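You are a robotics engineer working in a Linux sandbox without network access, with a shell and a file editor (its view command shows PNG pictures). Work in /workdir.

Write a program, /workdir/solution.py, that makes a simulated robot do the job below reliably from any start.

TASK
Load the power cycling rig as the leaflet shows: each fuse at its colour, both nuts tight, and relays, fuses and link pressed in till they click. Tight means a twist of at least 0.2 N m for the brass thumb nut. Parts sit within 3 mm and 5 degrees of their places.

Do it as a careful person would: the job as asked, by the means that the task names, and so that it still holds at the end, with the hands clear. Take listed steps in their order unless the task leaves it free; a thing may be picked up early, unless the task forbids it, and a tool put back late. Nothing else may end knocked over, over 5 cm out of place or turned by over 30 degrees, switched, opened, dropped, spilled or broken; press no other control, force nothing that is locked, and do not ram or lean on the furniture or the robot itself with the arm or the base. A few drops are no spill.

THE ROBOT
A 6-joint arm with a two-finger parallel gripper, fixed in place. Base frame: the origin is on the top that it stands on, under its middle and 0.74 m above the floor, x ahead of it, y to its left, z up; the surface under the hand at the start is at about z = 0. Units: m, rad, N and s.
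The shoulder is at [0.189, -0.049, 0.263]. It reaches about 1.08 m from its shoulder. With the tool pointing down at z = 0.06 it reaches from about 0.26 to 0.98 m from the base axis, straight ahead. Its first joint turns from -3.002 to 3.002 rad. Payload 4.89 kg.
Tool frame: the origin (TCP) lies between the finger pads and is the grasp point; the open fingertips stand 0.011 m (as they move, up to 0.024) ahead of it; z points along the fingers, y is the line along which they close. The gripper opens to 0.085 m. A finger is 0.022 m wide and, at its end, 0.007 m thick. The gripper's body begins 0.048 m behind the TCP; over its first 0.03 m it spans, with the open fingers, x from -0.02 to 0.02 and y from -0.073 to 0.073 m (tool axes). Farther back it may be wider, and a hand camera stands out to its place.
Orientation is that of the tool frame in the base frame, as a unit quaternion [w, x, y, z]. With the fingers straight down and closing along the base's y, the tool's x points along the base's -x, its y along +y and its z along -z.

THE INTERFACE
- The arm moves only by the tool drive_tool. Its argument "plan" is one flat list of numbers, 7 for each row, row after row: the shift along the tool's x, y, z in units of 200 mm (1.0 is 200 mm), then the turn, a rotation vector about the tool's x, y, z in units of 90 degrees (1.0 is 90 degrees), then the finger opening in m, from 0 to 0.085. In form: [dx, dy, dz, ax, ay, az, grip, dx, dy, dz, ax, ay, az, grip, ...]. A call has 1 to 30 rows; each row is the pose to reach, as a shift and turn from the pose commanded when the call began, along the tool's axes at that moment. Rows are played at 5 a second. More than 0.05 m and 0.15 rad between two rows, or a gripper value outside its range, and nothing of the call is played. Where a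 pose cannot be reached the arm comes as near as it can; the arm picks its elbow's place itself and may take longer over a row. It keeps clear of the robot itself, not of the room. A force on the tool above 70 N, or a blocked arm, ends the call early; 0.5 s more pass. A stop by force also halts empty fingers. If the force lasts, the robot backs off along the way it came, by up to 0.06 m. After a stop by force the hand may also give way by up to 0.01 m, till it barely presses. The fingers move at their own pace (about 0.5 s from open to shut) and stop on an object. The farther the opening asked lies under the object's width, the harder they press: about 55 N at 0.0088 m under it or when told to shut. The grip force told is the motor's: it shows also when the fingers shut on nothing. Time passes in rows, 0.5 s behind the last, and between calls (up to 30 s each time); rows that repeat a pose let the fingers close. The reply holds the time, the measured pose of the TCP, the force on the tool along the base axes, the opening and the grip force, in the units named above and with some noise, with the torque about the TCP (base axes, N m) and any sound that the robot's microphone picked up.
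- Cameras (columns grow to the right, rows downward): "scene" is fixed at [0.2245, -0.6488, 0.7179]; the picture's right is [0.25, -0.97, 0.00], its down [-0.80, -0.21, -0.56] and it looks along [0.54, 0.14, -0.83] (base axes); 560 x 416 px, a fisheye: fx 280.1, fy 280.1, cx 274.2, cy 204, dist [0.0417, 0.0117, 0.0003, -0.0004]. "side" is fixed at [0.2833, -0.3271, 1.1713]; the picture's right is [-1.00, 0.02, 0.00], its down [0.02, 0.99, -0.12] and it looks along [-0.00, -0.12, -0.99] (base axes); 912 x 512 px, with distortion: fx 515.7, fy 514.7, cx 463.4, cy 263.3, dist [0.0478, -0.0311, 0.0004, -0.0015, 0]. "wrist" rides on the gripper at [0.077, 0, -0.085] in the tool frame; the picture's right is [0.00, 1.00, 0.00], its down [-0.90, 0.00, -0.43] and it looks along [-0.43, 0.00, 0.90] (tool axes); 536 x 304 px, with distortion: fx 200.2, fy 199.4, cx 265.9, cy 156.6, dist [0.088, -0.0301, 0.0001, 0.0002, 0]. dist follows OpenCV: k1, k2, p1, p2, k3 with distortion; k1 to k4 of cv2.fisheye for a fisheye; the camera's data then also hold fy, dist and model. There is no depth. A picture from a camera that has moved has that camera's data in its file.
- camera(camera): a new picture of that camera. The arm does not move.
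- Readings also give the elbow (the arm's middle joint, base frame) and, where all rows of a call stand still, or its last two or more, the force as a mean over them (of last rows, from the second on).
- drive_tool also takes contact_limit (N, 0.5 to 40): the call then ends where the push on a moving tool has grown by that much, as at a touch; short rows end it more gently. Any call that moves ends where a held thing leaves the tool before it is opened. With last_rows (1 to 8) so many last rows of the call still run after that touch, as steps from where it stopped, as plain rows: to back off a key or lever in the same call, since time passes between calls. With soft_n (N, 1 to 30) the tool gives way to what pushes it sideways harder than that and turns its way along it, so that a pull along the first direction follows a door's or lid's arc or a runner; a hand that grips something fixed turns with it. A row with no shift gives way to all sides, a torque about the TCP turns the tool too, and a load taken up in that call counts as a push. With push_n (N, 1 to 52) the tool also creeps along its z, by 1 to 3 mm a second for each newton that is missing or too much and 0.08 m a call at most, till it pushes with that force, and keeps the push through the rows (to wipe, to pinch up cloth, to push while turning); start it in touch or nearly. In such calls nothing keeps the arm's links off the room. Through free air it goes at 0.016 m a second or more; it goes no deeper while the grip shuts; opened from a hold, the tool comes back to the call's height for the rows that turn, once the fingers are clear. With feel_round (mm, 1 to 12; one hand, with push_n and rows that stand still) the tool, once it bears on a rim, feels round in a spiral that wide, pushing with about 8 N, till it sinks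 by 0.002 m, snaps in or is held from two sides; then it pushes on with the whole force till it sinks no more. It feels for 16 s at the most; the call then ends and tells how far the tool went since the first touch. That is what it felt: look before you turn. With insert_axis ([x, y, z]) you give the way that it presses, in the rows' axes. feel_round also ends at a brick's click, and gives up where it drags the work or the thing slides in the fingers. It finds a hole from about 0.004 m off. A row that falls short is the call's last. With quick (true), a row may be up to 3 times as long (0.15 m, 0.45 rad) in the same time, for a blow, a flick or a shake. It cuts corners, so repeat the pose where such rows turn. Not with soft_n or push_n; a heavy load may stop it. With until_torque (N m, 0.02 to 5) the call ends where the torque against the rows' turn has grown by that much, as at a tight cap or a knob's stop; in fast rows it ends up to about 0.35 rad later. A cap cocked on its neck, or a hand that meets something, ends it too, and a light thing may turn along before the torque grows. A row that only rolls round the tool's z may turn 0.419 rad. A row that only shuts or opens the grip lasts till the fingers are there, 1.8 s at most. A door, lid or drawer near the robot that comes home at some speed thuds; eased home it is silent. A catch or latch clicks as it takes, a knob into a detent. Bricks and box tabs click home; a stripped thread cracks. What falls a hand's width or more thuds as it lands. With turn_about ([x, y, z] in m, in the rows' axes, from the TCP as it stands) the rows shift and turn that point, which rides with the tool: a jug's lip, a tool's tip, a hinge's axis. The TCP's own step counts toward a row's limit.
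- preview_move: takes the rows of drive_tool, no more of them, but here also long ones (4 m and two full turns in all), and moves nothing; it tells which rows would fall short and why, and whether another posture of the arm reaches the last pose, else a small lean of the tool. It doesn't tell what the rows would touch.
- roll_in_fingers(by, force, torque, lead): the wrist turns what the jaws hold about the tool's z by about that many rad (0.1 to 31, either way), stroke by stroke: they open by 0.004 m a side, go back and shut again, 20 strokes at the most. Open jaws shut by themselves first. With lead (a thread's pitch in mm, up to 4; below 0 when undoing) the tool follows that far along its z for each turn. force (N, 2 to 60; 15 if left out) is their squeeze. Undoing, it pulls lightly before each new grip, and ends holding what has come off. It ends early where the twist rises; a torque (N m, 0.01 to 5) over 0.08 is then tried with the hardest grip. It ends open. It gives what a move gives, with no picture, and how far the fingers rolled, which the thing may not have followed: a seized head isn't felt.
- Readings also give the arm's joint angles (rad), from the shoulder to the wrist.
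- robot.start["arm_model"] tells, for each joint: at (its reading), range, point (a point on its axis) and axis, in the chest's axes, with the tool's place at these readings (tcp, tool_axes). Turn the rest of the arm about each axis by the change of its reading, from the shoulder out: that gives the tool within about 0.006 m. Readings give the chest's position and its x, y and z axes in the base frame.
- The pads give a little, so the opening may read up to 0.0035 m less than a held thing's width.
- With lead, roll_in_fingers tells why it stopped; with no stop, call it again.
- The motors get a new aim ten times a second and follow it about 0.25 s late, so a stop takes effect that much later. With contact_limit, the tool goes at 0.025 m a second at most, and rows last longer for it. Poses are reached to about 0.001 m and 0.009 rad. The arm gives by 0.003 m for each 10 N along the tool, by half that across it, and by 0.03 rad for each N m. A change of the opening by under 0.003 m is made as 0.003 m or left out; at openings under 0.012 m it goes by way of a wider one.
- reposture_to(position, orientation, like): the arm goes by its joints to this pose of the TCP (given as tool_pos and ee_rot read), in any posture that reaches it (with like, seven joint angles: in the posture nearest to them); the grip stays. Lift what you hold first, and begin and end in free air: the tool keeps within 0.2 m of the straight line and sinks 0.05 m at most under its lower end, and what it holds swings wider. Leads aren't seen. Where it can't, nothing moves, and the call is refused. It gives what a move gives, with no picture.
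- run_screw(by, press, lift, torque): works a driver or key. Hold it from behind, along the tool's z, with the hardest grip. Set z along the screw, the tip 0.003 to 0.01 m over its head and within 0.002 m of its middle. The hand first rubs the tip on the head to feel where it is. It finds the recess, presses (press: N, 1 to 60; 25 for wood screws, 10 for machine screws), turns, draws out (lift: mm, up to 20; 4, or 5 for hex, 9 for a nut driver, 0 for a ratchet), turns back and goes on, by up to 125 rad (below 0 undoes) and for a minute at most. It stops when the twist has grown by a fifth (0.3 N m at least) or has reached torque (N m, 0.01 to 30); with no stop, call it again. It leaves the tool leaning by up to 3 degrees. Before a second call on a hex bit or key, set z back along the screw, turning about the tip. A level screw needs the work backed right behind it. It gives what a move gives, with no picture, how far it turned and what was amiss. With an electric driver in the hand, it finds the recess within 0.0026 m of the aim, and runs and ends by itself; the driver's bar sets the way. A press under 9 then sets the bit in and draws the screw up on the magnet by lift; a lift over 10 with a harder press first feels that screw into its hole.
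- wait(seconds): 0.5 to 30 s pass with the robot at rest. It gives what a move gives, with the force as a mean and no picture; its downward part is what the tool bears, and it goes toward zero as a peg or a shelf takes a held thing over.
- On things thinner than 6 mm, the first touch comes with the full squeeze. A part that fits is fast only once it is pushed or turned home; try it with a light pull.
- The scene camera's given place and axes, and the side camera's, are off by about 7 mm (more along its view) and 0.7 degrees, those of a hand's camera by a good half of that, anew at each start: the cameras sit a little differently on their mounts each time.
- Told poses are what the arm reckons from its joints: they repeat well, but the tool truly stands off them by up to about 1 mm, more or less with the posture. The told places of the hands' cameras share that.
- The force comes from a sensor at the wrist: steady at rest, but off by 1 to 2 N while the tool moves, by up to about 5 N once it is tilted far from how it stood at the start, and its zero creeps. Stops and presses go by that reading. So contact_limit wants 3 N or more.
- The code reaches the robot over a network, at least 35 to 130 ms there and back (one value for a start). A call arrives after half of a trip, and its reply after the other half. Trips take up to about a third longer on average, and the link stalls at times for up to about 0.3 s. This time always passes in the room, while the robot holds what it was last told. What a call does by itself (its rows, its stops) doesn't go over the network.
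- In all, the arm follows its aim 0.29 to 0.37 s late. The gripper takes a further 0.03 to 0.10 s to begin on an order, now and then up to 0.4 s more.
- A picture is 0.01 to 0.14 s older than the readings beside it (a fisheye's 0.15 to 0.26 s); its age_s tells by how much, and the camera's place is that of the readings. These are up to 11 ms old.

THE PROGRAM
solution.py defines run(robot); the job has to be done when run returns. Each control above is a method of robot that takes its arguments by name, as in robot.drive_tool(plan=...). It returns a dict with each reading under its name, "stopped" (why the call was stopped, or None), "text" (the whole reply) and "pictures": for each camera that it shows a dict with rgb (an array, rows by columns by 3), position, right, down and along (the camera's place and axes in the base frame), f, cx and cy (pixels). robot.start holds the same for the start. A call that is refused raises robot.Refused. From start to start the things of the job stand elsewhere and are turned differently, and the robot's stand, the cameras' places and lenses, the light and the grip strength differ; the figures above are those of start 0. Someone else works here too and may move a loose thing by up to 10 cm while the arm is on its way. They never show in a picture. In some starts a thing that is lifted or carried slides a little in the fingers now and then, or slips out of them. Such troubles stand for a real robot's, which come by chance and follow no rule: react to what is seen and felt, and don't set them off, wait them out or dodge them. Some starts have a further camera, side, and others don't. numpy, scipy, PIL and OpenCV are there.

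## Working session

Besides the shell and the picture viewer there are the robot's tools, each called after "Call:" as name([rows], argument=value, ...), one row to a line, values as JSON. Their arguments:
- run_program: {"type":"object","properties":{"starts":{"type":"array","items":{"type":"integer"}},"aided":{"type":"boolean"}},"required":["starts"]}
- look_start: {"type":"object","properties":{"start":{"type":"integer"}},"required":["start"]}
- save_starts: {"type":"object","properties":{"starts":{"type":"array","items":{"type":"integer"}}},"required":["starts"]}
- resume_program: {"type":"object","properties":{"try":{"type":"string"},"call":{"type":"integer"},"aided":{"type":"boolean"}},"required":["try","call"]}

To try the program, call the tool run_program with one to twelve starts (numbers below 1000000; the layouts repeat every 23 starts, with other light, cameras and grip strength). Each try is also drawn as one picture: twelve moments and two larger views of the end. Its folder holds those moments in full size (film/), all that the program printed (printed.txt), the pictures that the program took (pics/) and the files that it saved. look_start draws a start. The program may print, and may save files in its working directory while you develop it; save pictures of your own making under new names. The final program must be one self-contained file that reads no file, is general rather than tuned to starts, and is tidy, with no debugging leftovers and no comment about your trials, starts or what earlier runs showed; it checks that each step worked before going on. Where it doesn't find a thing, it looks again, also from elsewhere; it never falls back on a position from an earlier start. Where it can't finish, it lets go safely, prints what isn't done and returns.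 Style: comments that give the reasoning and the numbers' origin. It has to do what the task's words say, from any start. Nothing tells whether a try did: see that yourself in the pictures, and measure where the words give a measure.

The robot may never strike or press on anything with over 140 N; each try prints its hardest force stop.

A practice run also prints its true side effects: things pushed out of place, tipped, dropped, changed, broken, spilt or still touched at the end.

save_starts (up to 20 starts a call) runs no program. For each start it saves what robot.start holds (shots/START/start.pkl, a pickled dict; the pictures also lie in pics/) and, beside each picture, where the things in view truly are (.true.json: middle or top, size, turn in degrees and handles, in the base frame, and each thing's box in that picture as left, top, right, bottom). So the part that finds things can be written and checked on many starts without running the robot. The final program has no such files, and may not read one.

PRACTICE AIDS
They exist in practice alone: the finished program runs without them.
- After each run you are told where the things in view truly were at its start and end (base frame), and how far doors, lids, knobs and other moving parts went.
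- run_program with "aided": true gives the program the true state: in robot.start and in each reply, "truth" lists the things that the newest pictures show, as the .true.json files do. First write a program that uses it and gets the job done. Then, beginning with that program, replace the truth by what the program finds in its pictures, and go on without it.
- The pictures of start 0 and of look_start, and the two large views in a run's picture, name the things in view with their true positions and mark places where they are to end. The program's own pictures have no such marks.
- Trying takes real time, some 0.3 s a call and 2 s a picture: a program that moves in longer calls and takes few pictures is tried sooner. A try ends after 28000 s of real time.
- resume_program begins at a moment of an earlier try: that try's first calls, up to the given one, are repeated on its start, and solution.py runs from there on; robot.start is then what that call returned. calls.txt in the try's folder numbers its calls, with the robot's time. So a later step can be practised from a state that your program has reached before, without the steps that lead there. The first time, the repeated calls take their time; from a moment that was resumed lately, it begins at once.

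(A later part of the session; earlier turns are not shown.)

```bash
cd /workdir && cat src/80_job.py
```

```text
# ---------------------------------------------------------------- the job

MOST_SETBACKS, MOST_MOVES = 14, 90  # the 20 parts take some 35 moves and checks if all goes well
NUT_PITCH, NUT_TRAVEL = 1.0 * MM, 5.9 * MM  # from where the thread begins down to the bar
NUT_TWIST = 0.3  # N m; half as much again as "tight" asks for
# Each try at a place: where the part is aimed (mm), and the trust that it is still held as it was taken.
# The lead-ins catch it from about 1.5 mm off.
TRIES = (((0, 0), 1), ((0, 0), 0.35), ((1, 1), 1), ((-1, -1), 1), ((1, -1), 0.6), ((-1, 1), 0.6))
OVERTRAVEL = 0.012  # how far beyond a part's seat the hand may have to be told to go, since the arm gives


def sits(frame, place):
    """Whether a part at this pose in the rig's frame is in its place. A nut may be anywhere on its thread.

    Height and tilt tell that: a part that has sunk to its seat is held to half a millimetre on all sides."""
    off, upright = frame[:3, 3] - place.frame[:3, 3], (frame @ place.kind.twins)[:, 2, 2].max()
    lowest = -4 * MM - NUT_TRAVEL * (place.kind is NUT)
    return np.hypot(*off[:2]) < 4 * MM and lowest < off[2] < 2.2 * MM and upright > np.cos(6 * DEG)


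class Job:
    def __init__(self, robot):
        self.arm = Arm(robot)
        self.bench = Bench(self.arm)
        self.steps = []
        self.held = None  # the part in the fingers, in the tool's frame
        self.filled = {}  # the part in each place, by the place's name
        self.checked = set()  # the places in which their part has been seen since
        self.tight = False
        self.setbacks = 0  # since a part last went in

    # ---- choosing

    def shaken(self, worth):
        """After setbacks the choice is partly left to chance, so that the same mistake isn't made again."""
        return worth + self.bench.random.normal(0, min(self.setbacks, 4))

    def moves_for(self, part, place):
        """The moves that bring a part nearer to its place, best first: straight there, or by way of the mat.

        Without a place it is only to be got out of the way."""
        bench, solids = self.bench, self.bench.solids(without=part)

        def helpful(move):
            return not place or any(then.grasp["worth"] > 9 for then in
                                    fitting_moves(Part(part.kind, move.goal), place, bench.rig, solids))
        if place:
            direct = fitting_moves(part, place, bench.rig, solids)
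            yield from sorted(direct, key=lambda move: -self.shaken(move.grasp["worth"]))[:6]
        others = []
        for start, grasps in itertools.islice(taking_ways(part, solids, bench.random), 3):
            for spot in itertools.islice(bench.free_spots(part.frame[:3, 3], solids), 3):
                moves = putting_moves(part.kind, part.kind.rests, start, grasps, spot, solids)
                yield from itertools.islice(filter(helpful, moves), 2)
                # What lies upside down needs two quarter turns.
                yield from [move for move in moves if move.goal[2, 2] > part.frame[2, 2] + 0.7][:1]
                others += moves[:1]
        yield from others  # in the open it can be taken in more ways

    def easiest(self, places):
        """The loose part that is best to take for one of the places. One that lies on the rig goes first."""
        def ease(part):
            place = next(place for place in places if place.kind is part.kind)
            moves = fitting_moves(part, place, self.bench.rig, self.bench.solids(without=part))
            on_rig = Solids([(self.bench.rig, BOARD)]).distance(part.frame[:3, 3] * [1, 1, 0] + UP * 0.02) < 0
            return self.shaken(moves[0].grasp["worth"] if moves else 0) + 50 * on_rig
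        parts = []
        for kind, count in collections.Counter(place.kind for place in places).items():
            # If more are known than there are, those that fitted worst are ghosts.
            parts += sorted((part for part in self.bench.loose if part.kind is kind), key=lambda part: -part.merit)[:count]
        if not parts:
            raise Trouble(f"no part was found for {places[0].name}")
        return max(parts, key=ease)

    # ---- handling

    def take(self, part, move, views):
        """Takes a part up. False if the arm has no way there or on to where the move ends."""
        arm, bench, grasp = self.arm, self.bench, move.grasp
        tool, seat, others = move.start @ grasp["tool"], move.goal @ grasp["tool"], bench.solids(without=part)
        held = Part(part.kind, inverse(grasp["tool"]))
        onward = (shifted(tool, UP * HOVER), shifted(seat, UP * HOVER), grasp["width"], others, held.group)
        arm.grip = grasp["width"] + 2 * grasp["play"]
        if not (next(routes(*onward), None) and arm.travel(backed_off(tool), bench.solids(), then=[tool])
                and arm.way(*onward, then=[shifted(seat, -UP * OVERTRAVEL)])):
            return False
        # A last picture tells whether it has been moved meanwhile, and sharpens its place.
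        view, near = bench.painted(arm.look()), others.near(part.frame[:3, 3], 0.2)
        still = fitted_part(part.kind, part.frame, [view], near, spread=(0.3 * MM,) * 3 + (DEG,) * 3, reaches=(1.5, 1.5))
        note("pregrasp", part.merit, still.merit)
        if still.merit < 0.45:
            raise Trouble(f"the {part.kind.name} isn't where it was")
        frame = fit_edges(part.kind, part.frame, views + [view] * 2, near, reaches=(2, 1.5, 1.5))[0]
        tool = frame @ inverse(part.frame) @ tool
        arm.slide(backed_off(tool, 0.022))
        arm.slide(tool, contact_limit=6)
        if arm.stopped and arm.tool[2, 3] > tool[2, 3] + 1.5 * MM:
            raise Trouble(f"the fingers met something beside the {part.kind.name}")
        held.frame = inverse(arm.tool) @ tool @ held.frame
        held.frame[1, 3] = inverse(grasp["tool"])[1, 3]  # the closing pads bring it to the middle
        arm.set_grip(0)
        note("grip", grasp["width"], arm.opening, arm.force)
        # The pads give by up to 3.5 mm; a part taken askew is wider than it is square.
        if not -4 * MM < arm.opening - grasp["width"] < max(1.5 * MM, 2 * grasp["play"] - 10 * MM):
            raise Trouble(f"the fingers didn't close on the {part.kind.name}")
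        self.held = held
        bench.loose.remove(part)
        arm.slide(shifted(arm.tool, UP * HOVER))
        return True

    def carry_over(self, goal, height):
        """Brings the held part to a height above a goal. False if the arm has no way."""
        seat = goal @ inverse(self.held.frame)
        return self.arm.travel(shifted(seat, UP * height), self.bench.solids(), self.held.group,
                               then=[shifted(seat, -UP * OVERTRAVEL)])

    def let_go(self, play):
        """Opens the fingers and draws back. Returns the part, in the base frame."""
        arm = self.arm
        part, self.held = Part(self.held.kind, arm.tool @ self.held.frame), None
        arm.set_grip(min(arm.opening + 2 * play + 1.5 * MM, FULL_OPENING))
        arm.slide(backed_off(arm.tool))
        return part

    def put_down(self, goal):
        """Sets the held part on the mat, by touch, since it may have slid in the fingers. False if there's no way."""
        if not self.carry_over(goal, 0.03):
            return False
        self.arm.slide(shifted(self.arm.tool, -UP * 0.038), contact_limit=4)
        self.bench.loose.append(self.let_go(5 * MM))
        return True

    def put_aside(self):
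        """Sets the held part down on any free spot, at need so that it topples, or with the fingertips touching first."""
        arm, kind, solids = self.arm, self.held.kind, self.bench.solids()
        spots = list(self.bench.free_spots(arm.tool[:3, 3], solids))
        for rests, deeper, spot in itertools.product((kind.rests, LYING), (0, 0.004, 0.008), spots):
            held = shifted(self.held.frame, UP * deeper)
            grasps = np.array([(inverse(held), arm.opening, 0, 0, 0)], GRASP)
            for move in putting_moves(kind, rests, None, grasps, spot, solids)[:4]:
                if self.put_down(move.goal @ inverse(held) @ self.held.frame):
                    return
        raise Trouble(f"the {kind.name} can't be put down")

    def sight_rig(self, held=()):
        """A view from over the rig, which updates its pose. Where fingers and glare hide too much, it steps back."""
        arm, bench = self.arm, self.bench
        view, here = arm.look(), arm.tool
        back = tool_facing(apply(bench.rig, VIAS.mean(0)), here[:3, :3], 0.21)
        if not bench.follow(view) and arm.travel(back, bench.solids(), held):
            if not (bench.follow(arm.look()) and arm.travel(here, bench.solids(), held)):
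                raise Trouble("the rig isn't where it was")
        return view

    def insert(self, place, goal):
        """Lowers the held part into its place, pushes it home and lets go."""
        arm, bench, in_rig, taken = self.arm, self.bench, inverse(self.bench.rig) @ goal, self.held
        if not self.carry_over(goal, place.depth + 0.025):
            raise Trouble(f"the arm has no way to carry the {taken.kind.name}")
        for aim, trust in TRIES:
            # One picture shows both the part in the fingers and the board, so the camera's errors cancel.
            view = self.sight_rig(self.held.group)
            self.held = held_part(taken, view, trust)
            note("hover", self.held.merit, (self.held.frame - taken.frame)[:3, 3] / MM,
                 rotvec_of(self.held.frame[:3, :3] @ taken.frame[:3, :3].T) / DEG, keep=(taken, self.held, in_rig, view))
            seat = bench.rig @ shifted(in_rig, np.r_[aim, 0] * MM) @ inverse(self.held.frame)
            if hand_clearance(seat[None], arm.opening, bench.solids(), MM)[0] < -2.5 * MM:
                raise Trouble(f"the {taken.kind.name} has slid too far in the fingers")
            arm.slide(shifted(seat, UP * (place.depth + 0.008)))
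            short = arm.bear_down(shifted(seat, -UP * 0.008), place.push) - seat[2, 3]
            note("pressed", short / MM, arm.heard)
            # On a rim it stays 5 mm short or more. It may seem to go deeper, having slid in the fingers.
            if arm.clicked or place.push < CLICKING and -6 * MM < short < 3 * MM:
                self.let_go(LETTING_GO)
                self.fill(place)
                return
            arm.slide(shifted(seat, UP * (place.depth + 0.025)))
            if short < 1.5 * MM:
                break  # it has given way in the fingers, and has to be taken anew
        raise Trouble(f"{place.name} doesn't go in")

    def fill(self, place):
        self.filled[place.name], self.setbacks = Part(place.kind, place.frame), 0
        self.bench.fitted.append(self.filled[place.name])

    def run_nut(self, place, height):
        """Turns a nut down until it is tight or has sunk to a height. Returns whether it is tight."""
        arm, bench, nut = self.arm, self.bench, self.filled[place.name]
        arm.grip = NUT.size[0] + 0.010
        # The fingertips stay 4 mm above the nut's underside, clear of the bar.
        middle = nut.frame[:3, 3] + UP * (fingertip(arm.grip) - NUT.size[2] / 2 + 4 * MM)
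        tools = [pose(middle, facing_down(yaw)) for yaw in np.arange(4) * 90 * DEG]
        tool = next((tool for tool in sorted(tools, key=lambda tool: abs(joints(bench.rig @ tool)[0][5]))
                     if arm.travel(shifted(bench.rig @ tool, UP * 0.03), bench.solids(), then=[bench.rig @ tool])), None)
        if tool is None:
            raise Trouble(f"the arm has no way to {place.name}")
        self.sight_rig()
        tool, seated, tight = bench.rig @ tool, place.frame[2, 3] - NUT_TRAVEL, False
        arm.slide(shifted(tool, UP * 0.02))
        arm.slide(tool, contact_limit=6)
        while not tight and nut.frame[2, 3] > height + 0.05 * MM:
            rolled, tight = arm.roll(min(12, 2 * np.pi * (nut.frame[2, 3] - height) / NUT_PITCH))
            sunk = UP * NUT_PITCH * max(rolled, 0.1) / (2 * np.pi)
            tool = shifted(tool, -sunk * (nut.frame[2, 3] > seated))
            nut.frame = shifted(nut.frame, -sunk)
            note("rolled", rolled, tight, nut.frame[2, 3] / MM, (arm.tool - tool)[:3, 3] / MM, arm.stopped, arm.heard)
            arm.slide(pose(tool[:3, 3], turn(swing(arm.tool[:3, 2], -UP)) @ arm.tool[:3, :3]))
        arm.slide(shifted(arm.tool, UP * HOVER))
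        return tight

    def tighten(self, first, second):
        """One nut alone would lever the bar's other end up, so the first waits just above the bar for the second."""
        seated = first.frame[2, 3] - NUT_TRAVEL
        self.checked -= {first.name, second.name}
        self.run_nut(first, seated + 0.8 * MM)
        for place in (second, first, second):
            if not self.run_nut(place, seated - 3 * MM):
                raise Trouble(f"{place.name} turns without getting tight")
        self.tight = True

    # ---- the steps

    def move(self, part, place, views):
        """Makes the best move that the arm can for a part. False if there's none."""
        move = next((move for move in self.moves_for(part, place) if self.take(part, move, views)), None)
        if move is None:
            return False
        note("move", move.place and move.place.name, move.grasp["worth"], lean_of(move.start @ move.grasp["tool"]) / DEG,
             lean_of(move.goal @ move.grasp["tool"]) / DEG)
        if move.place:
            self.insert(place, move.goal)
        elif not self.put_down(move.goal):
            self.put_aside()
        return True

    def advance(self, places):
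        """One move towards filling one of the places."""
        bench = self.bench
        part, views = bench.look_closely(self.easiest(places))
        note("close", part.kind.name, part.merit, apply(inverse(bench.rig), part.frame[:3, 3]) / MM,
             angle_between(part.frame[:3, 2], UP) / DEG, keep=(part, views))
        places = [place for place in places if place.kind is part.kind]
        for place in places:
            if sits(inverse(bench.rig) @ part.frame, place):
                bench.loose.remove(part)
                self.fill(place)
                self.confirm(place, part)
                return
        if self.move(part, places[0], views):
            return
        # It is hemmed in, so a neighbour has to go first.
        gaps = {other: Solids([other.group]).distance(part.frame[:3, 3]) for other in bench.loose if other is not part}
        for other in sorted(gaps, key=gaps.get)[:3]:
            if gaps[other] < 0.06 and other in bench.loose:
                other, views = bench.look_closely(other)
                if self.move(other, None, views):
                    return
        raise Trouble(f"the hand can't take the {part.kind.name}")

    def confirm(self, place, seen):
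        """Notes that a part was seen in its place, and for a nut how far down its thread."""
        self.checked.add(place.name)
        if place.kind is NUT:
            rise = (seen.frame - self.bench.rig @ place.frame)[2, 3]
            self.filled[place.name].frame = shifted(place.frame, UP * rise)
            if self.tight and rise > 2 * MM - NUT_TRAVEL:
                self.tight = False
                raise Trouble(f"{place.name} isn't down on the bar")

    def inspect(self, places):
        """Looks at the parts in some places from three sides. One that isn't seen there counts as loose again."""
        bench = self.bench
        for _ in range(2):
            views = bench.views_round(np.concatenate([apply(bench.rig @ place.frame, place.kind.corners) for place in places]))
            any(bench.follow(view) for view in views)
            for place in places:
                part, frame = self.filled[place.name], bench.rig @ place.frame
                guesses = [shifted(frame, UP * rise * MM) for rise in ((1, -1.5, -4, -6) if place.kind is NUT else (0, 3, 6))]
                seen = best_fit(part.kind, guesses + [frame @ pose(rotation=UPSIDE_DOWN)], views, bench.solids(without=part))
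                note("inspect", place.name, seen.merit, (seen.frame - frame)[:3, 3] / MM,
                     angle_between(seen.frame[:3, 2], UP) / DEG, keep=(seen, views))
                if seen.merit > 0.45 and sits(inverse(bench.rig) @ seen.frame, place):
                    self.confirm(place, seen)
            places = [place for place in places if place.name not in self.checked]
            if not places:
                return
        for place in places:
            bench.fitted.remove(self.filled.pop(place.name))
            self.tight &= place.kind is not NUT
        raise Trouble(f"{places[0].name} isn't in its place")

    def free_hand(self):
        """Gets the hand empty and clear."""
        arm = self.arm
        if arm.empty:
            self.held = None
        if not self.held and arm.grip == 0:
            arm.set_grip(min(arm.opening + 0.008, FULL_OPENING))
        if arm.tool[2, 3] < 0.125:
            arm.slide(raised(arm.tool, min(0.13 - arm.tool[2, 3], 0.07)))
        if self.held:
            self.put_aside()

    def go_on(self):
        """Does the next thing that the leaflet asks for. False if there's nothing left."""
        for places in self.steps:
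            empty = [place for place in places if place.name not in self.filled]
            unseen = [place for place in places if place.name in self.filled and place.name not in self.checked]
            if unseen and (self.setbacks or not empty):
                self.inspect(unseen)
            elif empty:
                self.advance(empty)
            elif places[0].kind is NUT and not self.tight:
                self.tighten(*places)
            else:
                continue
            return True
        return False

    def work(self):
        """Works through the steps. After any setback it empties the hand and looks at everything afresh."""
        setbacks, fresh = 0, False
        for _ in range(MOST_MOVES):
            try:
                if not fresh:
                    self.free_hand()
                    self.bench.look_round()
                    self.steps, fresh = leaflet_steps(self.bench.colours), True
                if not self.go_on():
                    return
            except (Trouble, self.arm.robot.Refused) as trouble:
                print(f"Setback: {trouble}.")
                note("TROUBLE", str(trouble), self.arm.stopped)
                setbacks, self.setbacks, fresh = setbacks + 1, self.setbacks + 1, False
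                if setbacks > MOST_SETBACKS:
                    return
                # Until the bar holds them, the heat sinks are easily knocked off.
                if all(part.kind is not BAR for part in self.bench.fitted):
                    self.checked -= {name for name, part in self.filled.items() if part.kind is SINK}

    def finish(self):
        """Leaves the hand empty and clear. If no free spot can be reached, a held part is set down where it is."""
        for last_resort in (False, False, True):
            try:
                if last_resort and self.held:
                    self.arm.slide(shifted(self.arm.tool, -UP * self.arm.tool[2, 3]), contact_limit=4)
                    self.let_go(LETTING_GO)
                return self.free_hand()
            except (Trouble, self.arm.robot.Refused) as trouble:
                print(f"Setback: {trouble}.")

    def left_undone(self):
        undone = [place.name for places in self.steps for place in places if place.name not in self.checked]
        return undone + ["tightening the nuts"] * (not self.tight) if self.steps else ["everything"]


def run(robot):
    job = Job(robot)
    job.work()
    job.finish()
    undone = job.left_undone()
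    print("Not done: " + ", ".join(undone) + "." if undone else "The rig is loaded.")
```

```bash
cd /workdir && cat src/70_bench.py
```

```text
# ---------------------------------------------------------------- what is known about the bench

# Wide views from above everything on the table (x, y of the TCP), the front right first.
OVERVIEWS = [(0.40, -0.46), (0.62, -0.46), (0.10, -0.65), (0.55, -0.10), (0.50, 0.30)]
OVERVIEW_HEIGHT = 0.35
# Two rows of views, 0.23 m up, show each spot on and round the mat four times or more: x, yaw, pitch, ys.
# The second pair of rows is for looking again from elsewhere.
SURVEYS = [[(0.0, 180, 12, np.linspace(0.32, -0.32, 5)), (0.21, 180, 25, np.linspace(-0.38, 0.38, 6))],
           [(-0.02, 90, 15, np.linspace(0.44, -0.36, 7)), (0.17, 270, 15, np.linspace(-0.44, 0.36, 7))]]
# Fits of parts that are there have a merit of 0.7 to 1.2, those of ghosts stay under 0.55.
LEAST_MERIT, SURE_MERIT = 0.6, 0.9


def tool_for_camera(position, rotation):
    return pose(position - rotation @ CAMERA[:3, 3], rotation)


def tool_facing(point, rotation, distance):
    """Where a hand that is turned so sees a point from a distance, above the fingers in the picture."""
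    return tool_for_camera(point - distance * rotation @ CAMERA[:3, :3] @ unit(np.array([0, -0.25, 1])), rotation)


class Bench:
    """Where the mat, the rig and the parts are, kept up by looking."""

    def __init__(self, arm):
        self.arm, self.mat, self.rig = arm, None, None
        self.surveys, self.colours = 0, None  # the colours are those of the channels' dots
        self.loose, self.fitted = [], []  # the first in the base frame, the second in the rig's
        self.random = np.random.default_rng(0)

    def fixtures(self):
        return [(self.mat, GROUND), (self.mat, HOLDERS), (self.mat @ LEAFLET_FOOT, LEAFLET), (pose(), ROBOT_STAND),
                (self.rig, BOARD + POCKETS + STUDS + SOCKETS)]

    def solids(self, without=None):
        return Solids(self.fixtures() + [part.group for part in self.loose if part is not without]
                      + [(self.rig @ part.frame, part.kind.boxes) for part in self.fitted if part is not without])

    def painted(self, view):
        view.maps = paint_maps(view, self.mat, self.rig)
        return view

    def ground_grid(self, middle, half_x, half_y):
        """Points 4 mm apart on the table, the mat or the board round a spot."""
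        grid = plane_grid(pose(middle * [1, 1, 0], self.mat[:3, :3]), np.arange(-half_x, half_x, 0.004),
                          np.arange(-half_y, half_y, 0.004), 0)
        for top, solid in ((MAT_TOP, (self.mat, GROUND)), (BOARD_TOP, (self.rig, BOARD))):
            grid[Solids([solid]).distance(grid * [1, 1, 0] + UP * (top - MM)) < 0, 2] = top
        return grid

    def fits_of(self, kind, count, views, grid, known, expected):
        """Fits for up to so many parts of a kind over a grid, and some for what only looks like one.

        `known` are the parts that are accounted for, `expected` those that were seen there before."""
        placed = [(self.rig @ part.frame, part.kind.boxes) for part in self.fitted]
        ground, fixed = Solids([(self.mat, GROUND), (self.rig, BOARD + POCKETS)] + placed), Solids(self.fixtures() + placed)
        fits = [best_fit(kind, [part.frame], views, fixed.near(part.frame[:3, 3], 0.2))
                for part in expected if part.kind is kind]
        # One that fell may have landed in a place.
        for place in itertools.chain(*leaflet_steps(self.colours)):
            frame, showing = self.rig @ place.frame, views_of_spot(views, apply(self.rig, place.frame[:3, 3]))
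            if place.kind is kind and len(showing) > 1 and not Part(kind, frame).overlaps(placed):
                fits.append(fitted_part(kind, frame, showing, fixed.near(frame[:3, 3], 0.2)))
        for paint in kind.wide_paints:
            alike = [part.group for part in known if paint in part.kind.wide_paints]
            # White also shows on the fuses' blades and in glare, so it gets more tries.
            last = len(fits) + count + (12 if paint == "white" else 4) + len(alike)
            for spot in spots_of(paint, views, grid, Solids(alike)):
                showing = views_of_spot(views, spot + 0.01 * UP)
                sure = Solids([part.group for part in fits if part.merit > SURE_MERIT])
                if (len(fits) < last and len(showing) > 1
                        and sure.distance(spot + UP * np.array([[0.006], [0.014], [0.024]])).min() > 2 * MM):
                    rough = search_pose(kind, spot, showing, ground.near(spot, 0.2), self.random)
                    fits.append(best_fit(kind, rough, showing, fixed.near(spot, 0.2)))
            if sum(part.merit > SURE_MERIT for part in fits) >= count:
                break
        return fits

    def parts_in(self, views, grid, expected=()):
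        """The loose parts that the views show over a grid, the surest first."""
        known = [Part(part.kind, self.rig @ part.frame) for part in self.fitted]
        missing = collections.Counter(KIT) - collections.Counter(part.kind for part in self.fitted)
        fits, ground = [], Solids([(self.mat, GROUND), (self.rig, BOARD)])
        for kind, count in missing.items():
            sure = [part for part in fits if part.merit > SURE_MERIT]
            fits += self.fits_of(kind, count, views, grid, known + sure, expected)
        for part in fits:
            # Ghosts, as of the mat's edge, tend to lie sunk in the ground.
            part.merit += 0.04 * min(ground.clearance(part.frame[None], part.kind.boxes, 0)[0] / MM + 2, 0)
        for part in sorted(fits, key=lambda part: -part.merit):
            taken = [other.group for other in known]
            rests = Solids(self.fixtures() + taken).clearance(part.frame[None], part.kind.boxes, 0.01)[0] < 0.006
            if part.merit > LEAST_MERIT and missing[part.kind] and rests and not part.overlaps(taken):
                known.append(part)
                missing[part.kind] -= 1
        return known[len(self.fitted):]

    def look_from(self, tool):
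        """A view from this pose or, drawn towards the middle of the arm's range, from near it. None if neither works."""
        inwards = unit(tool[:3, 3] * [1, 1, 0]) * np.sign(0.5 - np.hypot(*tool[:2, 3]))
        nearby = [shifted(tool, inwards * far) for far in np.arange(0, 0.3, 0.03)]
        for tool in [tool for tool in nearby if joint_room(tool) > 0.08][:3]:
            if self.arm.travel(tool, self.solids()):
                return self.arm.look()
        return None

    def overview(self, x, y):
        """The board's rough pose from a wide view. One cut off by the picture's edge is looked at again from above."""
        arm = self.arm
        table = Solids([(pose([0, 0, OVERVIEW_HEIGHT - 0.07]), GROUND[:1])])  # all that may stand on it
        arm.slide(shifted(arm.tool, UP * max(0, OVERVIEW_HEIGHT - arm.tool[2, 3])), 0.045)
        for _ in range(3):
            if not arm.travel(pose([x, y, OVERVIEW_HEIGHT], facing_down(np.pi, 20 * DEG)), table):
                return None
            view = arm.look()
            board = find_board(view)
            if board is None or sample(view.free, view.project(apply(board, corners_of(BOARD[0])))).all():
                return board
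            x, y = board[:2, 3] + [0.1, 0]
        return None

    def find_rig(self):
        """Fits the rig's place, and at first the camera's mount, to views from four sides; returns those views.

        It is looked for where it last was, and then from above."""
        first, last = self.mat is None, self.rig
        for rough in itertools.chain([last], (self.overview(x, y) for x, y in OVERVIEWS)):
            if rough is None:
                continue
            self.rig, self.mat = rough, rough if first else self.mat
            middle = apply(rough, VIAS.mean(0))
            pan = joints(pose(middle + 0.1 * UP, facing_down(np.pi)))[0][0]
            views = []
            for yaw, pitch, roll in np.array([(315, 5, 15), (225, -12, 0), (135, 25, -15), (45, -5, 0)]) * DEG:
                views.append(self.look_from(tool_facing(middle, facing_down(pan + yaw, pitch, roll), 0.18)))
            views = [view for view in views if view]
            if len(views) < 3:
                continue
            rig = calibrate(self.arm.camera, views, rough) if first else find_again(views, rough)
            if rig is not None:
                self.rig, self.mat = rig, rig if first else self.mat
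                return views
        self.rig, self.mat = last, None if first else self.mat
        raise Trouble("the rig wasn't found")

    def look_round(self):
        """Finds the rig, and the loose parts on it, on the mat and on the table round that. Each time it looks wider."""
        self.arm.grip = FULL_OPENING
        close, wider = self.find_rig(), min(self.surveys, 4) * 0.02
        wide = [self.look_from(tool_for_camera(apply(self.mat, [x, y * (1 + 2 * wider), 0.23 + wider / 2]),
                                               self.mat[:3, :3] @ facing_down(yaw * DEG, pitch * DEG)))
                for x, yaw, pitch, ys in SURVEYS[self.surveys % 2] for y in ys]
        views = close + [view for view in wide if view]
        self.rig = refine_mount(self.arm.camera, views, self.rig)
        if not self.surveys:
            self.mat, self.arm.camera.white = self.rig, mat_colour(views[len(close):], self.rig)
            self.colours = dot_colours(close, self.rig)
        self.surveys += 1
        grid = self.ground_grid(apply(self.mat, [0.07, 0, 0]), 0.2 + 1.5 * wider, 0.52 + 1.5 * wider)
        self.loose = self.parts_in([self.painted(view) for view in views], grid)
        note("survey", len(self.loose), len(self.fitted), keep=views)

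    def follow(self, view):
        """Updates the rig's pose from a view. False if too little of it shows."""
        rig = follow_rig(view, self.rig)
        note("follow", None if rig is None else (inverse(self.rig) @ rig)[:3, 3] / MM)
        self.rig = self.rig if rig is None else rig
        return rig is not None

    def views_round(self, points, count=3):
        """Close views of some points, from directions well apart. The poses are the best of many drawn by chance."""
        solids, middle, drawn = self.solids(), points.mean(0), 800
        self.arm.grip = FULL_OPENING
        rotations = np.array([facing_down(*angles) for angles in
                              self.random.uniform([0, -30, -25], [360, 40, 25], (drawn, 3)) * DEG])
        # The points' middle is to show in the picture's upper half, clear of the fingers.
        in_camera = self.random.uniform([-0.4, -0.5, 1], [0.4, 0, 1], (drawn, 3))
        sights = np.einsum("nij,nj->ni", rotations @ CAMERA[:3, :3], unit(in_camera))
        distances = self.random.uniform(0.14, 0.32, drawn)
        eyes = middle - sights * distances[:, None]
        tools = np.array([tool_for_camera(*placed) for placed in zip(eyes, rotations)])
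        right, down, along = np.einsum("nji,npj->inp", rotations @ CAMERA[:3, :3], points - eyes[:, None])
        zenith = angle_between(sights, -UP)
        good = ((np.abs(right) < 1.1 * along) & (down > -0.65 * along) & (down < 0.15 * along)).all(1)
        good &= (joint_room(tools) > 0.12) & (zenith < 55 * DEG)
        good[good] = hand_clearance(tools[good], FULL_OPENING, solids, 0.05) > 0.045
        fixed = Solids(self.fixtures()).near(middle, 0.2)
        top = np.r_[middle[:2], points[:, 2].max()]
        good[good] = [not fixed.hide(top[None], eye)[0] for eye in eyes[good]]
        views, spread = [], np.full(drawn, 50 * DEG)
        for _ in range(3 * count):
            way = np.abs(joints(tools)[0] - joints(self.arm.tool)[0]).max(1)
            worth = spread - np.abs(zenith - 32 * DEG) / 2 - 3 * distances - 0.05 * way
            best = np.where(good, worth, -np.inf).argmax()
            if len(views) == count or not good[best]:
                break
            if self.arm.travel(tools[best], solids):
                views.append(self.painted(self.arm.look()))
                spread = np.minimum(spread, angle_between(sights, sights[best]))
            good &= np.linalg.norm(tools - tools[best], axis=(1, 2)) > 0.5
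        if len(views) < 2:
            raise Trouble("the hand can't get a close view")
        return views

    def take_in(self, found, views):
        """Adds newly seen parts to the known ones. Of two in one spot, that stays which suits these views better."""
        for new in found:
            rivals = [old for old in self.loose if old.overlaps([new.group])]
            near = Solids(self.fixtures()).near(new.frame[:3, 3], 0.2)
            # A part that shows only in part is better fitted from where it was known to be.
            again = [fitted_part(old.kind, old.frame, views, near) for old in rivals]
            best = max(again + [new], key=lambda part: part.merit - 0.05 * (part is new))
            self.loose = [old for old in self.loose if old not in rivals or not old.overlaps([best.group])] + [best]

    def look_closely(self, part):
        """A part as it lies now, and the views that show it."""
        for _ in range(3):
            spot, views = part.frame[:3, 3], self.views_round(apply(part.frame, part.kind.corners))
            self.loose = [other for other in self.loose if other is not part]
            for half in (0.05, 0.14):  # someone may have moved it by 0.1 m
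                found = self.parts_in(views, self.ground_grid(spot, half, half), [part])
                self.take_in(found, views)
                same = [new for new in found if new.kind is part.kind and new in self.loose]
                if same:
                    break
            else:
                break
            part = min(same, key=lambda new: np.linalg.norm(new.frame[:3, 3] - spot))
            if np.linalg.norm(part.frame[:3, 3] - spot) < 0.025:
                return part, views
        raise Trouble(f"the {part.kind.name} isn't where it was")

    def free_spots(self, near, solids):
        """Spots on the mat with room round them and in easy reach, apart from each other, the nearer ones first."""
        spots = plane_grid(self.mat, np.arange(-80, 165, 15) * MM, np.arange(-345, 346, 15) * MM, MAT_TOP).reshape(-1, 3)
        others = Solids([group for group in solids.groups if group[1] is not GROUND])
        worth = (np.minimum(others.distance(spots + 0.01 * UP), 0.055) - 0.08 * np.linalg.norm(spots - near, axis=1)
                 - 0.5 * np.maximum(np.abs(np.linalg.norm((spots - SHOULDER)[:, :2], axis=1) - 0.6) - 0.22, 0))
        for _ in range(4):
            spot = spots[worth.argmax()]
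            yield spot
            worth[np.linalg.norm(spots - spot, axis=1) < 0.08] = -1
```

```bash
cd /workdir && cat src/60_arm.py src/50_fit.py
```

```text
# ---------------------------------------------------------------- moving

class Trouble(Exception):
    """A step didn't go as planned; the caller looks again and tries anew."""


def back_clearance(tools, solids, cap):
    """Least gap between the solids and the back of the hand or the wrist's housings."""
    return np.minimum(solids.clearance(tools, BACK_OF_HAND, cap), solids.distance(joints(tools)[1]).min(-1) - 0.075)


def hand_clearance(tools, opening, solids, cap, held=()):
    """Least gap between the solids and the hand, the wrist and the boxes it holds ((frame, boxes) in the tool).

    Fingers that move on the way are given by both their openings."""
    fingers = np.concatenate([hand_boxes(width) for width in np.unique(opening)])
    gaps = np.minimum(solids.clearance(tools, fingers, cap), back_clearance(tools, solids, cap))
    return np.minimum(gaps, solids.clearance(tools @ held[0], held[1], cap)) if held else gaps


def raised(tool, rise):
    """A pose higher up. A nearly stretched arm can rise only by coming nearer."""
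    stretched = joints(tool)[0][2] < 0.45
    return shifted(tool, rise * (UP - 0.5 * stretched * unit(tool[:3, 3] * [1, 1, 0])))


def routes(start, goal, opening, solids, held=()):
    """Lists of corner poses, lowest first, that lead clear of the solids and within the joints' ranges."""
    covered = Solids(solids.groups + [(pose(), BLANKET)])

    def sound(a, b, arc, things, margin):
        rows = rows_between(a, b, 0.02, 0.1, arc)
        turns = np.abs(np.diff(joints(np.concatenate([[a], rows]))[0], axis=0))
        return (joint_room(rows).min() > min(0, joint_room(a)) and turns.max() < 0.5
                and hand_clearance(rows, opening, things, 0.02, held).min() >= margin)

    def ways_up(tool):
        """The pose and those above it that it can reach, with a finger's breadth of room all round."""
        room = hand_clearance(tool[None], opening, solids, 0.02, held)[0]
        for rise in (0, 0.015, 0.035, 0.06, 0.10, 0.15, 0.22):
            top = raised(tool, rise)
            if rise and not sound(tool, top, False, solids, min(room - 1 * MM, 1 * MM)):
                return
            if hand_clearance(top[None], opening, covered, 0.02, held)[0] >= 0.012:
                yield rise, top

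    pairs = sorted(itertools.product(list(ways_up(start)), list(ways_up(goal))), key=lambda p: p[0][0] + p[1][0])
    for arc in (False, True):
        for (_, first), (_, second) in pairs:
            if sound(first, second, arc, covered, 0.012):
                yield [(first, False), (second, arc), (goal, False)]


class Arm:
    """Drives the robot by poses in the base frame and keeps its latest readings."""

    def __init__(self, robot):
        self.robot, self.grip, self.heard = robot, FULL_OPENING, ""
        self.read(robot.start)
        self.camera = Camera(robot.start["pictures"]["wrist"], self.tool)

    def read(self, reply):
        w, x, y, z = reply["ee_rot"]
        self.tool = self.aim = pose(reply["tool_pos"], Rotation.from_quat([x, y, z, w]).as_matrix())
        self.opening, self.stopped = reply["opening"], reply.get("stopped") or ""
        self.force = np.array(reply.get("mean force", reply["ft_force"]))
        self.reply = reply
        self.heard += str(reply.get("heard", ""))

    def plan(self, rows, start):
        plan, last = [], np.zeros(3)
        for step in inverse(start) @ np.array(rows):
            # Past half a turn the rotation vector has to grow on, not jump to the other way round.
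            rotvec = rotvec_of(step[:3, :3])
            last = min(rotvec, rotvec - 2 * np.pi * unit(rotvec), key=lambda way: np.linalg.norm(way - last))
            plan += [*step[:3, 3] / 0.2, *last / (90 * DEG), self.grip]
        return [float(value) for value in plan]

    def play(self, rows, **how):
        """Drives through the rows. The robot counts them from its commanded pose, of which `aim` is the estimate."""
        start, rows = self.aim, list(rows)
        while rows:
            # A call holds 30 rows, and its rotation vectors must stay under half a turn.
            count = next((k for k, row in enumerate(rows[:30])
                          if np.linalg.norm(rotvec_of(start[:3, :3].T @ row[:3, :3])) > 2.9), 30)
            self.read(self.robot.drive_tool(plan=self.plan(rows[:count], start), **how))
            if self.empty:
                raise Trouble("there is no part in the fingers")
            if "out of reach" in self.reply["text"]:
                raise Trouble("a pose was out of reach")
            if "passed its limit" in self.stopped or "blocked" in self.stopped:
                raise Trouble("the hand met something")
            if self.stopped:
                return
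            start, rows = rows[:count][-1], rows[count:]
        # The arm stops up to half a millimetre beside its command, to either side. A larger miss is the estimate's.
        miss = inverse(self.tool) @ start
        if np.linalg.norm(miss[:3, 3]) < 1.5 * MM:
            self.aim = nudged(self.tool, np.r_[miss[:3, 3], rotvec_of(miss[:3, :3])] / 2)

    @property
    def empty(self):
        """Whether the fingers, told to shut, have nothing between them; the thinnest part is 9 mm."""
        return self.grip == 0 and (self.opening < 0.004 or "left the tool" in self.stopped)

    def reaches(self, rows):
        """Whether the robot's own preview passes the rows; it knows where the arm would meet itself."""
        picked = [rows[k] for k in np.unique(np.linspace(0, len(rows) - 1, 30).round().astype(int))]
        try:
            return "every row is in reach" in self.robot.preview_move(plan=self.plan(picked, self.tool))["text"]
        except self.robot.Refused:
            return False

    def way(self, start, goal, opening, solids, held=(), then=()):
        """Quick rows through free air to a pose; `then` are poses that must be in reach after it. None if there's no way."""
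        step, turn_step = (0.05, 0.25) if held else (0.10, 0.33)
        for corners in itertools.islice(routes(start, goal, opening, solids, held), 0, 12, 4):
            rows = [start]
            for corner, arc in corners:
                # Quick rows cut corners, so each corner is given twice.
                if not np.allclose(corner, rows[-1]):
                    rows += [*rows_between(rows[-1], corner, step, turn_step, arc), corner]
            if self.reaches(rows[1:] + [goal, *then]):
                return rows[1:] + [goal]
        return None

    def travel(self, goal, solids, held=(), then=()):
        """Goes to a pose through free air. False if there's no way."""
        rows = self.way(self.tool, goal, (self.opening, self.opening if held else self.grip), solids, held, then)
        if rows:
            self.play(rows, quick=True)
        return bool(rows)

    def slide(self, goal, step=0.02, **how):
        """A short straight move."""
        self.play([*rows_between(self.aim, goal, step)] + [goal] * (0 if how else 1), **how)

    def bear_down(self, lowest, most):
        """From rest in free air, lowers the hand towards a pose and presses, up to `most` N or a click.

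        The arm gives under load, and not straight along it; the side force of that would wedge the part. So the push
        grows in stages, and the give is learnt and commanded against. Returns the height reached, and ends unloaded."""
        rest, self.heard = self.force, ""
        self.slide(lowest, contact_limit=5)
        give = np.eye(6, 3) * 0.3 * MM  # shift and turn for each newton, to begin with as told
        command, spot, force, borne = self.aim, lowest[:3, 3], np.zeros(3), 0
        for _ in range(20):
            # A hand that is led farther aside than a lead-in is wide has tipped the part, and would drag the rig.
            if (self.clicked or borne == 2 or self.tool[2, 3] < lowest[2, 3] + MM
                    or np.linalg.norm((spot - lowest[:3, 3])[:2]) > 3.5 * MM):
                break
            more = min(most - force[2], 8)
            step = give[:, 2] * max(force[2] + more, 8)
            self.aim, command = command, pose(np.r_[spot[:2] - step[:2], command[2, 3] - give[2, 2] * more],
                                              turn(-step[3:]) @ lowest[:3, :3])
            self.play([command] * 3)
            force = self.force - rest
            given = np.r_[(self.tool - command)[:3, 3], rotvec_of(self.tool[:3, :3] @ command[:3, :3].T)]
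            # Under some 5 N the readings tell little, nor do they where a socket pulls the plug in.
            trust = (force[2] > 0) * force / (force @ force + 5 ** 2)
            give += np.outer(given - give @ force, trust)
            give[2, 2] = np.clip(give[2, 2], 0.12 * MM, 0.45 * MM)
            spot = spot + (self.tool[:3, 3] - spot) * (force @ trust)
            borne = (borne + 1) * (force[2] > most - 3)
            note("stage", (self.tool - lowest)[:3, 3] / MM - [0, 0, 8], force, self.heard, give[:, 2] / MM * 10)
        height, self.aim = self.tool[2, 3], command
        self.play([self.tool] * 2)
        return height

    @property
    def clicked(self):
        return "snap" in self.heard

    def roll(self, angle):
        """Turns a nut in the fingers, following its thread. Returns how far, and whether it ended tight."""
        self.read(self.robot.roll_in_fingers(by=max(angle, 0.5), force=15, torque=NUT_TWIST, lead=NUT_PITCH / MM))
        self.grip = self.opening
        return self.reply["fingers rolled"], "rose to the torque" in self.stopped

        self.grip = opening
        self.play([self.aim] * 2)

    def look(self):
        picture = self.robot.camera(camera="wrist")["pictures"]["wrist"]
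        return View(self.camera, picture, self.tool[:3, 3], self.opening)
# ---------------------------------------------------------------- fitting a part's model to pictures

def edge_pulls(edges, own, frame, view, blockers, reach):
    """Looks across each visible model edge for the picture's nearest edge, up to `reach` pixels away.

    Returns how far off it lies (px), how sure that is (0 to 1), and how the model edge moves across
    the picture with a small step of `frame`."""
    eye = apply(inverse(frame), view.frame[:3, 3])
    sight = unit(eye - edges[:, :3])
    # The two edges of a face that is seen edge-on would blur into one.
    edges = edges[np.maximum(np.sum(sight * edges[:, 6:9], 1), np.sum(sight * edges[:, 9:12], 1)) > 0.07]
    edges = edges[~own.hide(edges[:, :3], eye) & ~blockers.hide(apply(frame, edges[:, :3]), view.frame[:3, 3])]
    to_camera = inverse(view.frame) @ frame
    seen = apply(to_camera, edges[:, :3]) @ view.lens.T
    pixels = seen[:, :2] / np.maximum(seen[:, 2:], 0.005)
    keep = sample(view.free, pixels) > 0
    edges, seen, pixels = edges[keep], seen[keep], pixels[keep]
    by_point = (view.lens[:2] - pixels[:, :, None] * view.lens[2]) / seen[:, 2:, None] @ to_camera[:3, :3]
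    along = unit(np.einsum("nij,nj->ni", by_point, edges[:, 3:6]))
    across = along[:, ::-1] * [1, -1]
    moves = np.einsum("ni,nij->nj", across, by_point)

    offsets = np.arange(-reach - 1, reach + 1.1, 0.5)
    lines = pixels[:, None] + offsets[:, None] * across[:, None]
    colours = sum(sample(view.tones, lines + k * along[:, None]) for k in (-1, 0, 1)) / 3
    contrast = np.linalg.norm(colours[:, 2:] - colours[:, :-2], axis=-1)
    before, middle, after = contrast[:, :-2], contrast[:, 1:-1], contrast[:, 2:]
    offsets = offsets[2:-2]
    # A faint edge where it is expected counts for more than a strong one farther off.
    sure = middle ** 2 / (middle ** 2 + FAINT_EDGE ** 2) * (middle >= np.maximum(before, after))
    best = np.arange(len(edges)), (sure * np.exp(-(offsets / reach) ** 2)).argmax(1)
    peak = (after - before)[best] / np.maximum(2 * (2 * middle - before - after)[best], 1e-6)
    return offsets[best[1]] + 0.5 * np.clip(peak, -1, 1), sure[best], np.hstack([moves, np.cross(edges[:, :3], moves)])


def fit_edges(kind, frame, views, blockers, spread=(4 * MM,) * 3 + (0.3,) * 3, reaches=(3, 2, 2, 1.5, 1.5)):
    """Moves a part's pose onto the edges in the views. Also returns how well each point on them is then matched.

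    `spread` is how far it may be off along and about its own axes."""
    start, firmness = frame, np.diag(1 / np.square(spread))
    for reach in reaches:
        off, sure, moves = (np.concatenate(column) for column in
                            zip(*[edge_pulls(kind.edges, kind.core, frame, view, blockers, reach) for view in views]))
        # Neighbouring points on an edge err together, so each counts as good to a pixel only.
        weights = sure / (1 + (off / (0.35 * reach)) ** 2) ** 2
        moved = inverse(start) @ frame
        frame = nudged(frame, np.linalg.solve(moves.T @ (moves * weights[:, None]) + firmness, moves.T @ (weights * off)
                                              - firmness @ np.r_[moved[:3, 3], rotvec_of(moved[:3, :3])]))
    return frame, sure * np.exp(-(off / 0.7) ** 2)


def paint_scores(kind, frames, views):
    """For each pose, the area (m2) that shows the kind's paints less that which doesn't, and the area in view."""
    points = np.c_[kind.points, np.ones(len(kind.points))].T.astype(np.float32)
    sums = np.zeros((len(frames), 2))
    for view in views:
        in_camera = inverse(view.frame) @ frames
        eyes = -np.einsum("nji,nj->ni", in_camera[:, :3, :3], in_camera[:, :3, 3])
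        x, y, depth = np.moveaxis((view.lens @ in_camera[:, :3]).astype(np.float32) @ points, 1, 0)
        height, depth = len(view.free), np.maximum(depth, 0.005)
        rows = np.clip(y / depth, 0, height - 1) + (height * kind.paint).astype(np.float32)
        values = cv2.remap(view.stacked(kind.paints), x / depth, rows, cv2.INTER_LINEAR)
        sums += np.einsum("ns,nsc->nc", kind.shown[(eyes @ SIGHTS.T).argmax(1)], values)
    return sums.T / len(views)


def resting(kind, spot, rotation):
    """The pose of a part that rests on a spot, turned so."""
    return pose(spot - UP * (kind.corners @ rotation.T)[:, 2].min(), rotation)


def distinct(frames, apart):
    """The frames less those that are like an earlier one, or like it turned half round."""
    alike = ((np.linalg.norm(frames[:, None, :3, 3] - frames[None, :, :3, 3], axis=-1) < apart)
             & (frames[:, :3, 2] @ frames[:, :3, 2].T > 0.96) & (np.abs(frames[:, :3, 0] @ frames[:, :3, 0].T) > 0.96))
    return frames[~np.tril(alike, -1).any(1)]


def breed(kind, chains, worth, sizes, tilt, random):
    """Improves poses by keeping the best of random steps that shrink; level ones, or with `tilt` any."""
    brood, stride = 12, np.maximum(kind.size / 8, 3 * MM)
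    for size in sizes:
        young = np.repeat(chains, brood, 0)
        scale = size * (np.arange(len(young))[:, None] % brood > 0)  # each brood keeps its parent
        young[:, :3, 3] += np.einsum("nij,nj->ni", young[:, :3, :3], random.normal(0, scale * stride)) * [1, 1, tilt]
        turns = random.normal(0, scale * np.array([tilt, tilt, 1]) * 9 * MM / kind.size.max())
        young[:, :3, :3] = Rotation.from_rotvec(turns).as_matrix() @ young[:, :3, :3]
        values = worth(young).reshape(len(chains), brood)
        best = young.reshape(-1, brood, 4, 4)[np.arange(len(chains)), values.argmax(1)]
        chains = distinct(best[np.argsort(-values.max(1))], 1.4 * stride.max())[:max(8, len(chains) - 1)]
    return chains


def search_pose(kind, spot, views, ground, random):
    """Likely poses of a part near a spot on the ground: some that lie flat, as most do, and some that needn't."""
    def worth(frames):
        points = np.einsum("nij,cj->nci", frames[:, :3, :3], [*kind.corners, kind.middle]) + frames[:, None, :3, 3]
        lowest = ground.distance(points).min(1)
        # Sinking into the ground costs more than hovering, since it may lie on something.
        sunk = np.maximum(-lowest - MM, 0)
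        return paint_scores(kind, frames, views)[0] - 0.002 * np.abs(lowest) - 0.01 * sunk - 8 * sunk ** 2

    chains = []
    for lying in LYING:
        frames = np.array([resting(kind, spot, yawed(yaw) @ lying) for yaw in np.arange(0, 360, 2.25) * DEG])
        offsets = random.normal(0, np.maximum(kind.size / 6, 4 * MM), (len(frames), 3))
        frames[:, :3, 3] += np.einsum("nij,nj->ni", frames[:, :3, :3], offsets) * [1, 1, 0]
        chains += [quarter[worth(quarter).argmax()] for quarter in np.split(frames, 4)]
    flat = breed(kind, np.array(chains), worth, np.geomspace(1, 0.2, 12), False, random)
    return [*flat[:5], *breed(kind, flat, worth, np.geomspace(1, 0.1, 40), True, random)[:5]]


def fitted_part(kind, frame, views, blockers, **how):
    """A part fitted to the views from a rough pose, with the merit of that fit."""
    frame, matched = fit_edges(kind, frame, views, blockers, **how)
    # A view shows about 0.4 of all edges. Where far fewer show, a good share of them is no proof.
    edge_share = matched.sum() / max(len(matched), 0.17 * len(kind.edges) * min(len(views), 3))
    score, area = paint_scores(kind, frame[None], views)[:, 0]
    return Part(kind, frame, edge_share + 0.5 * score / max(area, 1e-4))


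def best_of(parts, views):
    """Of several fits of one part, the likeliest: sound, accounting for most of its paint, and upright if in doubt."""
    kind, frames = parts[0].kind, np.array([part.frame for part in parts])
    painted = paint_scores(kind, frames, views)[0]
    upright = (frames[:, 2, 2] > 0.55) * (len(kind.paints) == 1)
    return parts[np.argmax([part.merit for part in parts] + 0.5 * painted / max(painted.max(), 1e-4) + 0.1 * upright)]


def best_fit(kind, frames, views, blockers):
    """The best fit from some rough poses.

    It may have caught on the wrong edges, so it is tried again slid lengthways, turned over, and tipped by a few pixels."""
    changes = ([pose([x, 0, 0]) for x in np.r_[-15:0:3, 3:16:3] * MM if abs(x) < kind.size[0] / 6]
               + [pose(2 * kind.middle, UPSIDE_DOWN)]
               + [pose(rotation=turn(axis * tip * MM / (kind.size * (1 - axis)).max()))
                  for axis in np.eye(3) for tip in (-4.5, 4.5)])
    best, last = best_of([fitted_part(kind, frame, views, blockers) for frame in frames], views), 0.4
    while best.merit > last + 0.04:
        last = best.merit
        best = best_of([best] + [fitted_part(kind, best.frame @ change, views, blockers) for change in changes], views)
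    return best


def spots_of(paint, views, grid, known):
    """The points of a grid on the ground above which the views agree on a paint, outside `known` solids; best first."""
    levels = grid + UP * np.reshape([0.010, 0.026, 0.040, 0.054], (4, 1, 1, 1))
    sums = sum(sample(view.stacked([paint]), view.project(levels)) for view in views)
    shares = np.maximum(sums[..., 0] / (sums[..., 1] + 1), 0) * (known.distance(levels) > 5 * MM)
    # Only on the rig can a part that fell lie higher up, on the pockets or on the parts in them.
    on_rig = grid[..., 2] > MAT_TOP
    shares[2:] *= on_rig
    share = cv2.GaussianBlur(shares.max(0), (0, 0), 1.3) - 0.7 * cv2.GaussianBlur(shares.max(0), (0, 0), 6)  # less wide glare
    peaks = (share == cv2.dilate(share, np.ones((7, 7)))) & (share > 0.03) & (sums[0, ..., 1] > 1.5)
    floors = grid + UP * (0.014 * shares.argmax(0) * on_rig)[..., None]
    return floors[peaks][np.argsort(-share[peaks])]


def views_of_spot(views, spot, count=6):
    """The nearest views that show a spot."""
    ring = spot + 0.012 * SIGHTS[::40]
    showing = [view for view in views if sample(view.free, view.project(ring)).mean() > 0.6]
    return sorted(showing, key=lambda view: np.linalg.norm(view.frame[:3, 3] - spot))[:count]


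def held_part(part, view, trust):
    """Where a part is in the fingers now (frames in the tool's). The pads leave it free to slide and turn.

    An edge behind it may pass for one of its own, so the picture has to outweigh the `trust` in its known pose."""
    hand, closing = Solids([(view.tool, hand_boxes(view.opening))]), np.abs(part.frame[1, :3]) > 0.9
    middle, down = part.frame[:3, 3], -view.tool[2, :3]
    sight = unit((middle - CAMERA[:3, 3]) * [1, 0, 1])
    across = np.cross([0, 1, 0], sight)
    fits = []
    for far, (angle, loose) in itertools.product(np.arange(-3, 4) * 1.5 * MM, ((0, 0.3), (0, 2), (-6, 2), (6, 2))):
        slid = pose(middle + across * far, turn([0, angle * DEG, 0]) @ part.frame[:3, :3])
        spread = np.r_[np.where(closing, 0.4, 1) * MM, np.where(closing, loose, 0.5) * DEG]
        frame, matched = fit_edges(part.kind, view.tool @ slid, [view], hand, spread)
        frame = inverse(view.tool) @ frame
        share = (matched.sum() + 5) / (len(matched) + 10)  # a few points say little either way
        change = (0.08 * abs((frame[:3, 3] - middle) @ across) / MM
                  + 0.05 * abs(rotvec_of(frame[:3, :3] @ part.frame[:3, :3].T)[1]) / DEG)
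        fits.append((share - trust * change, share, frame))
    _, share, frame = max(fits, key=lambda fit: fit[0])
    # One view hardly tells how far away it is, so it is taken to have moved along the sight as a slide downwards would.
    moved = (frame[:3, 3] - middle) @ across
    slide = np.clip(moved / (down @ across), 0, 2.5 * abs(moved)) if abs(moved) > MM else 0
    return Part(part.kind, shifted(frame, sight * ((middle + slide * down - frame[:3, 3]) @ sight)), share)
```

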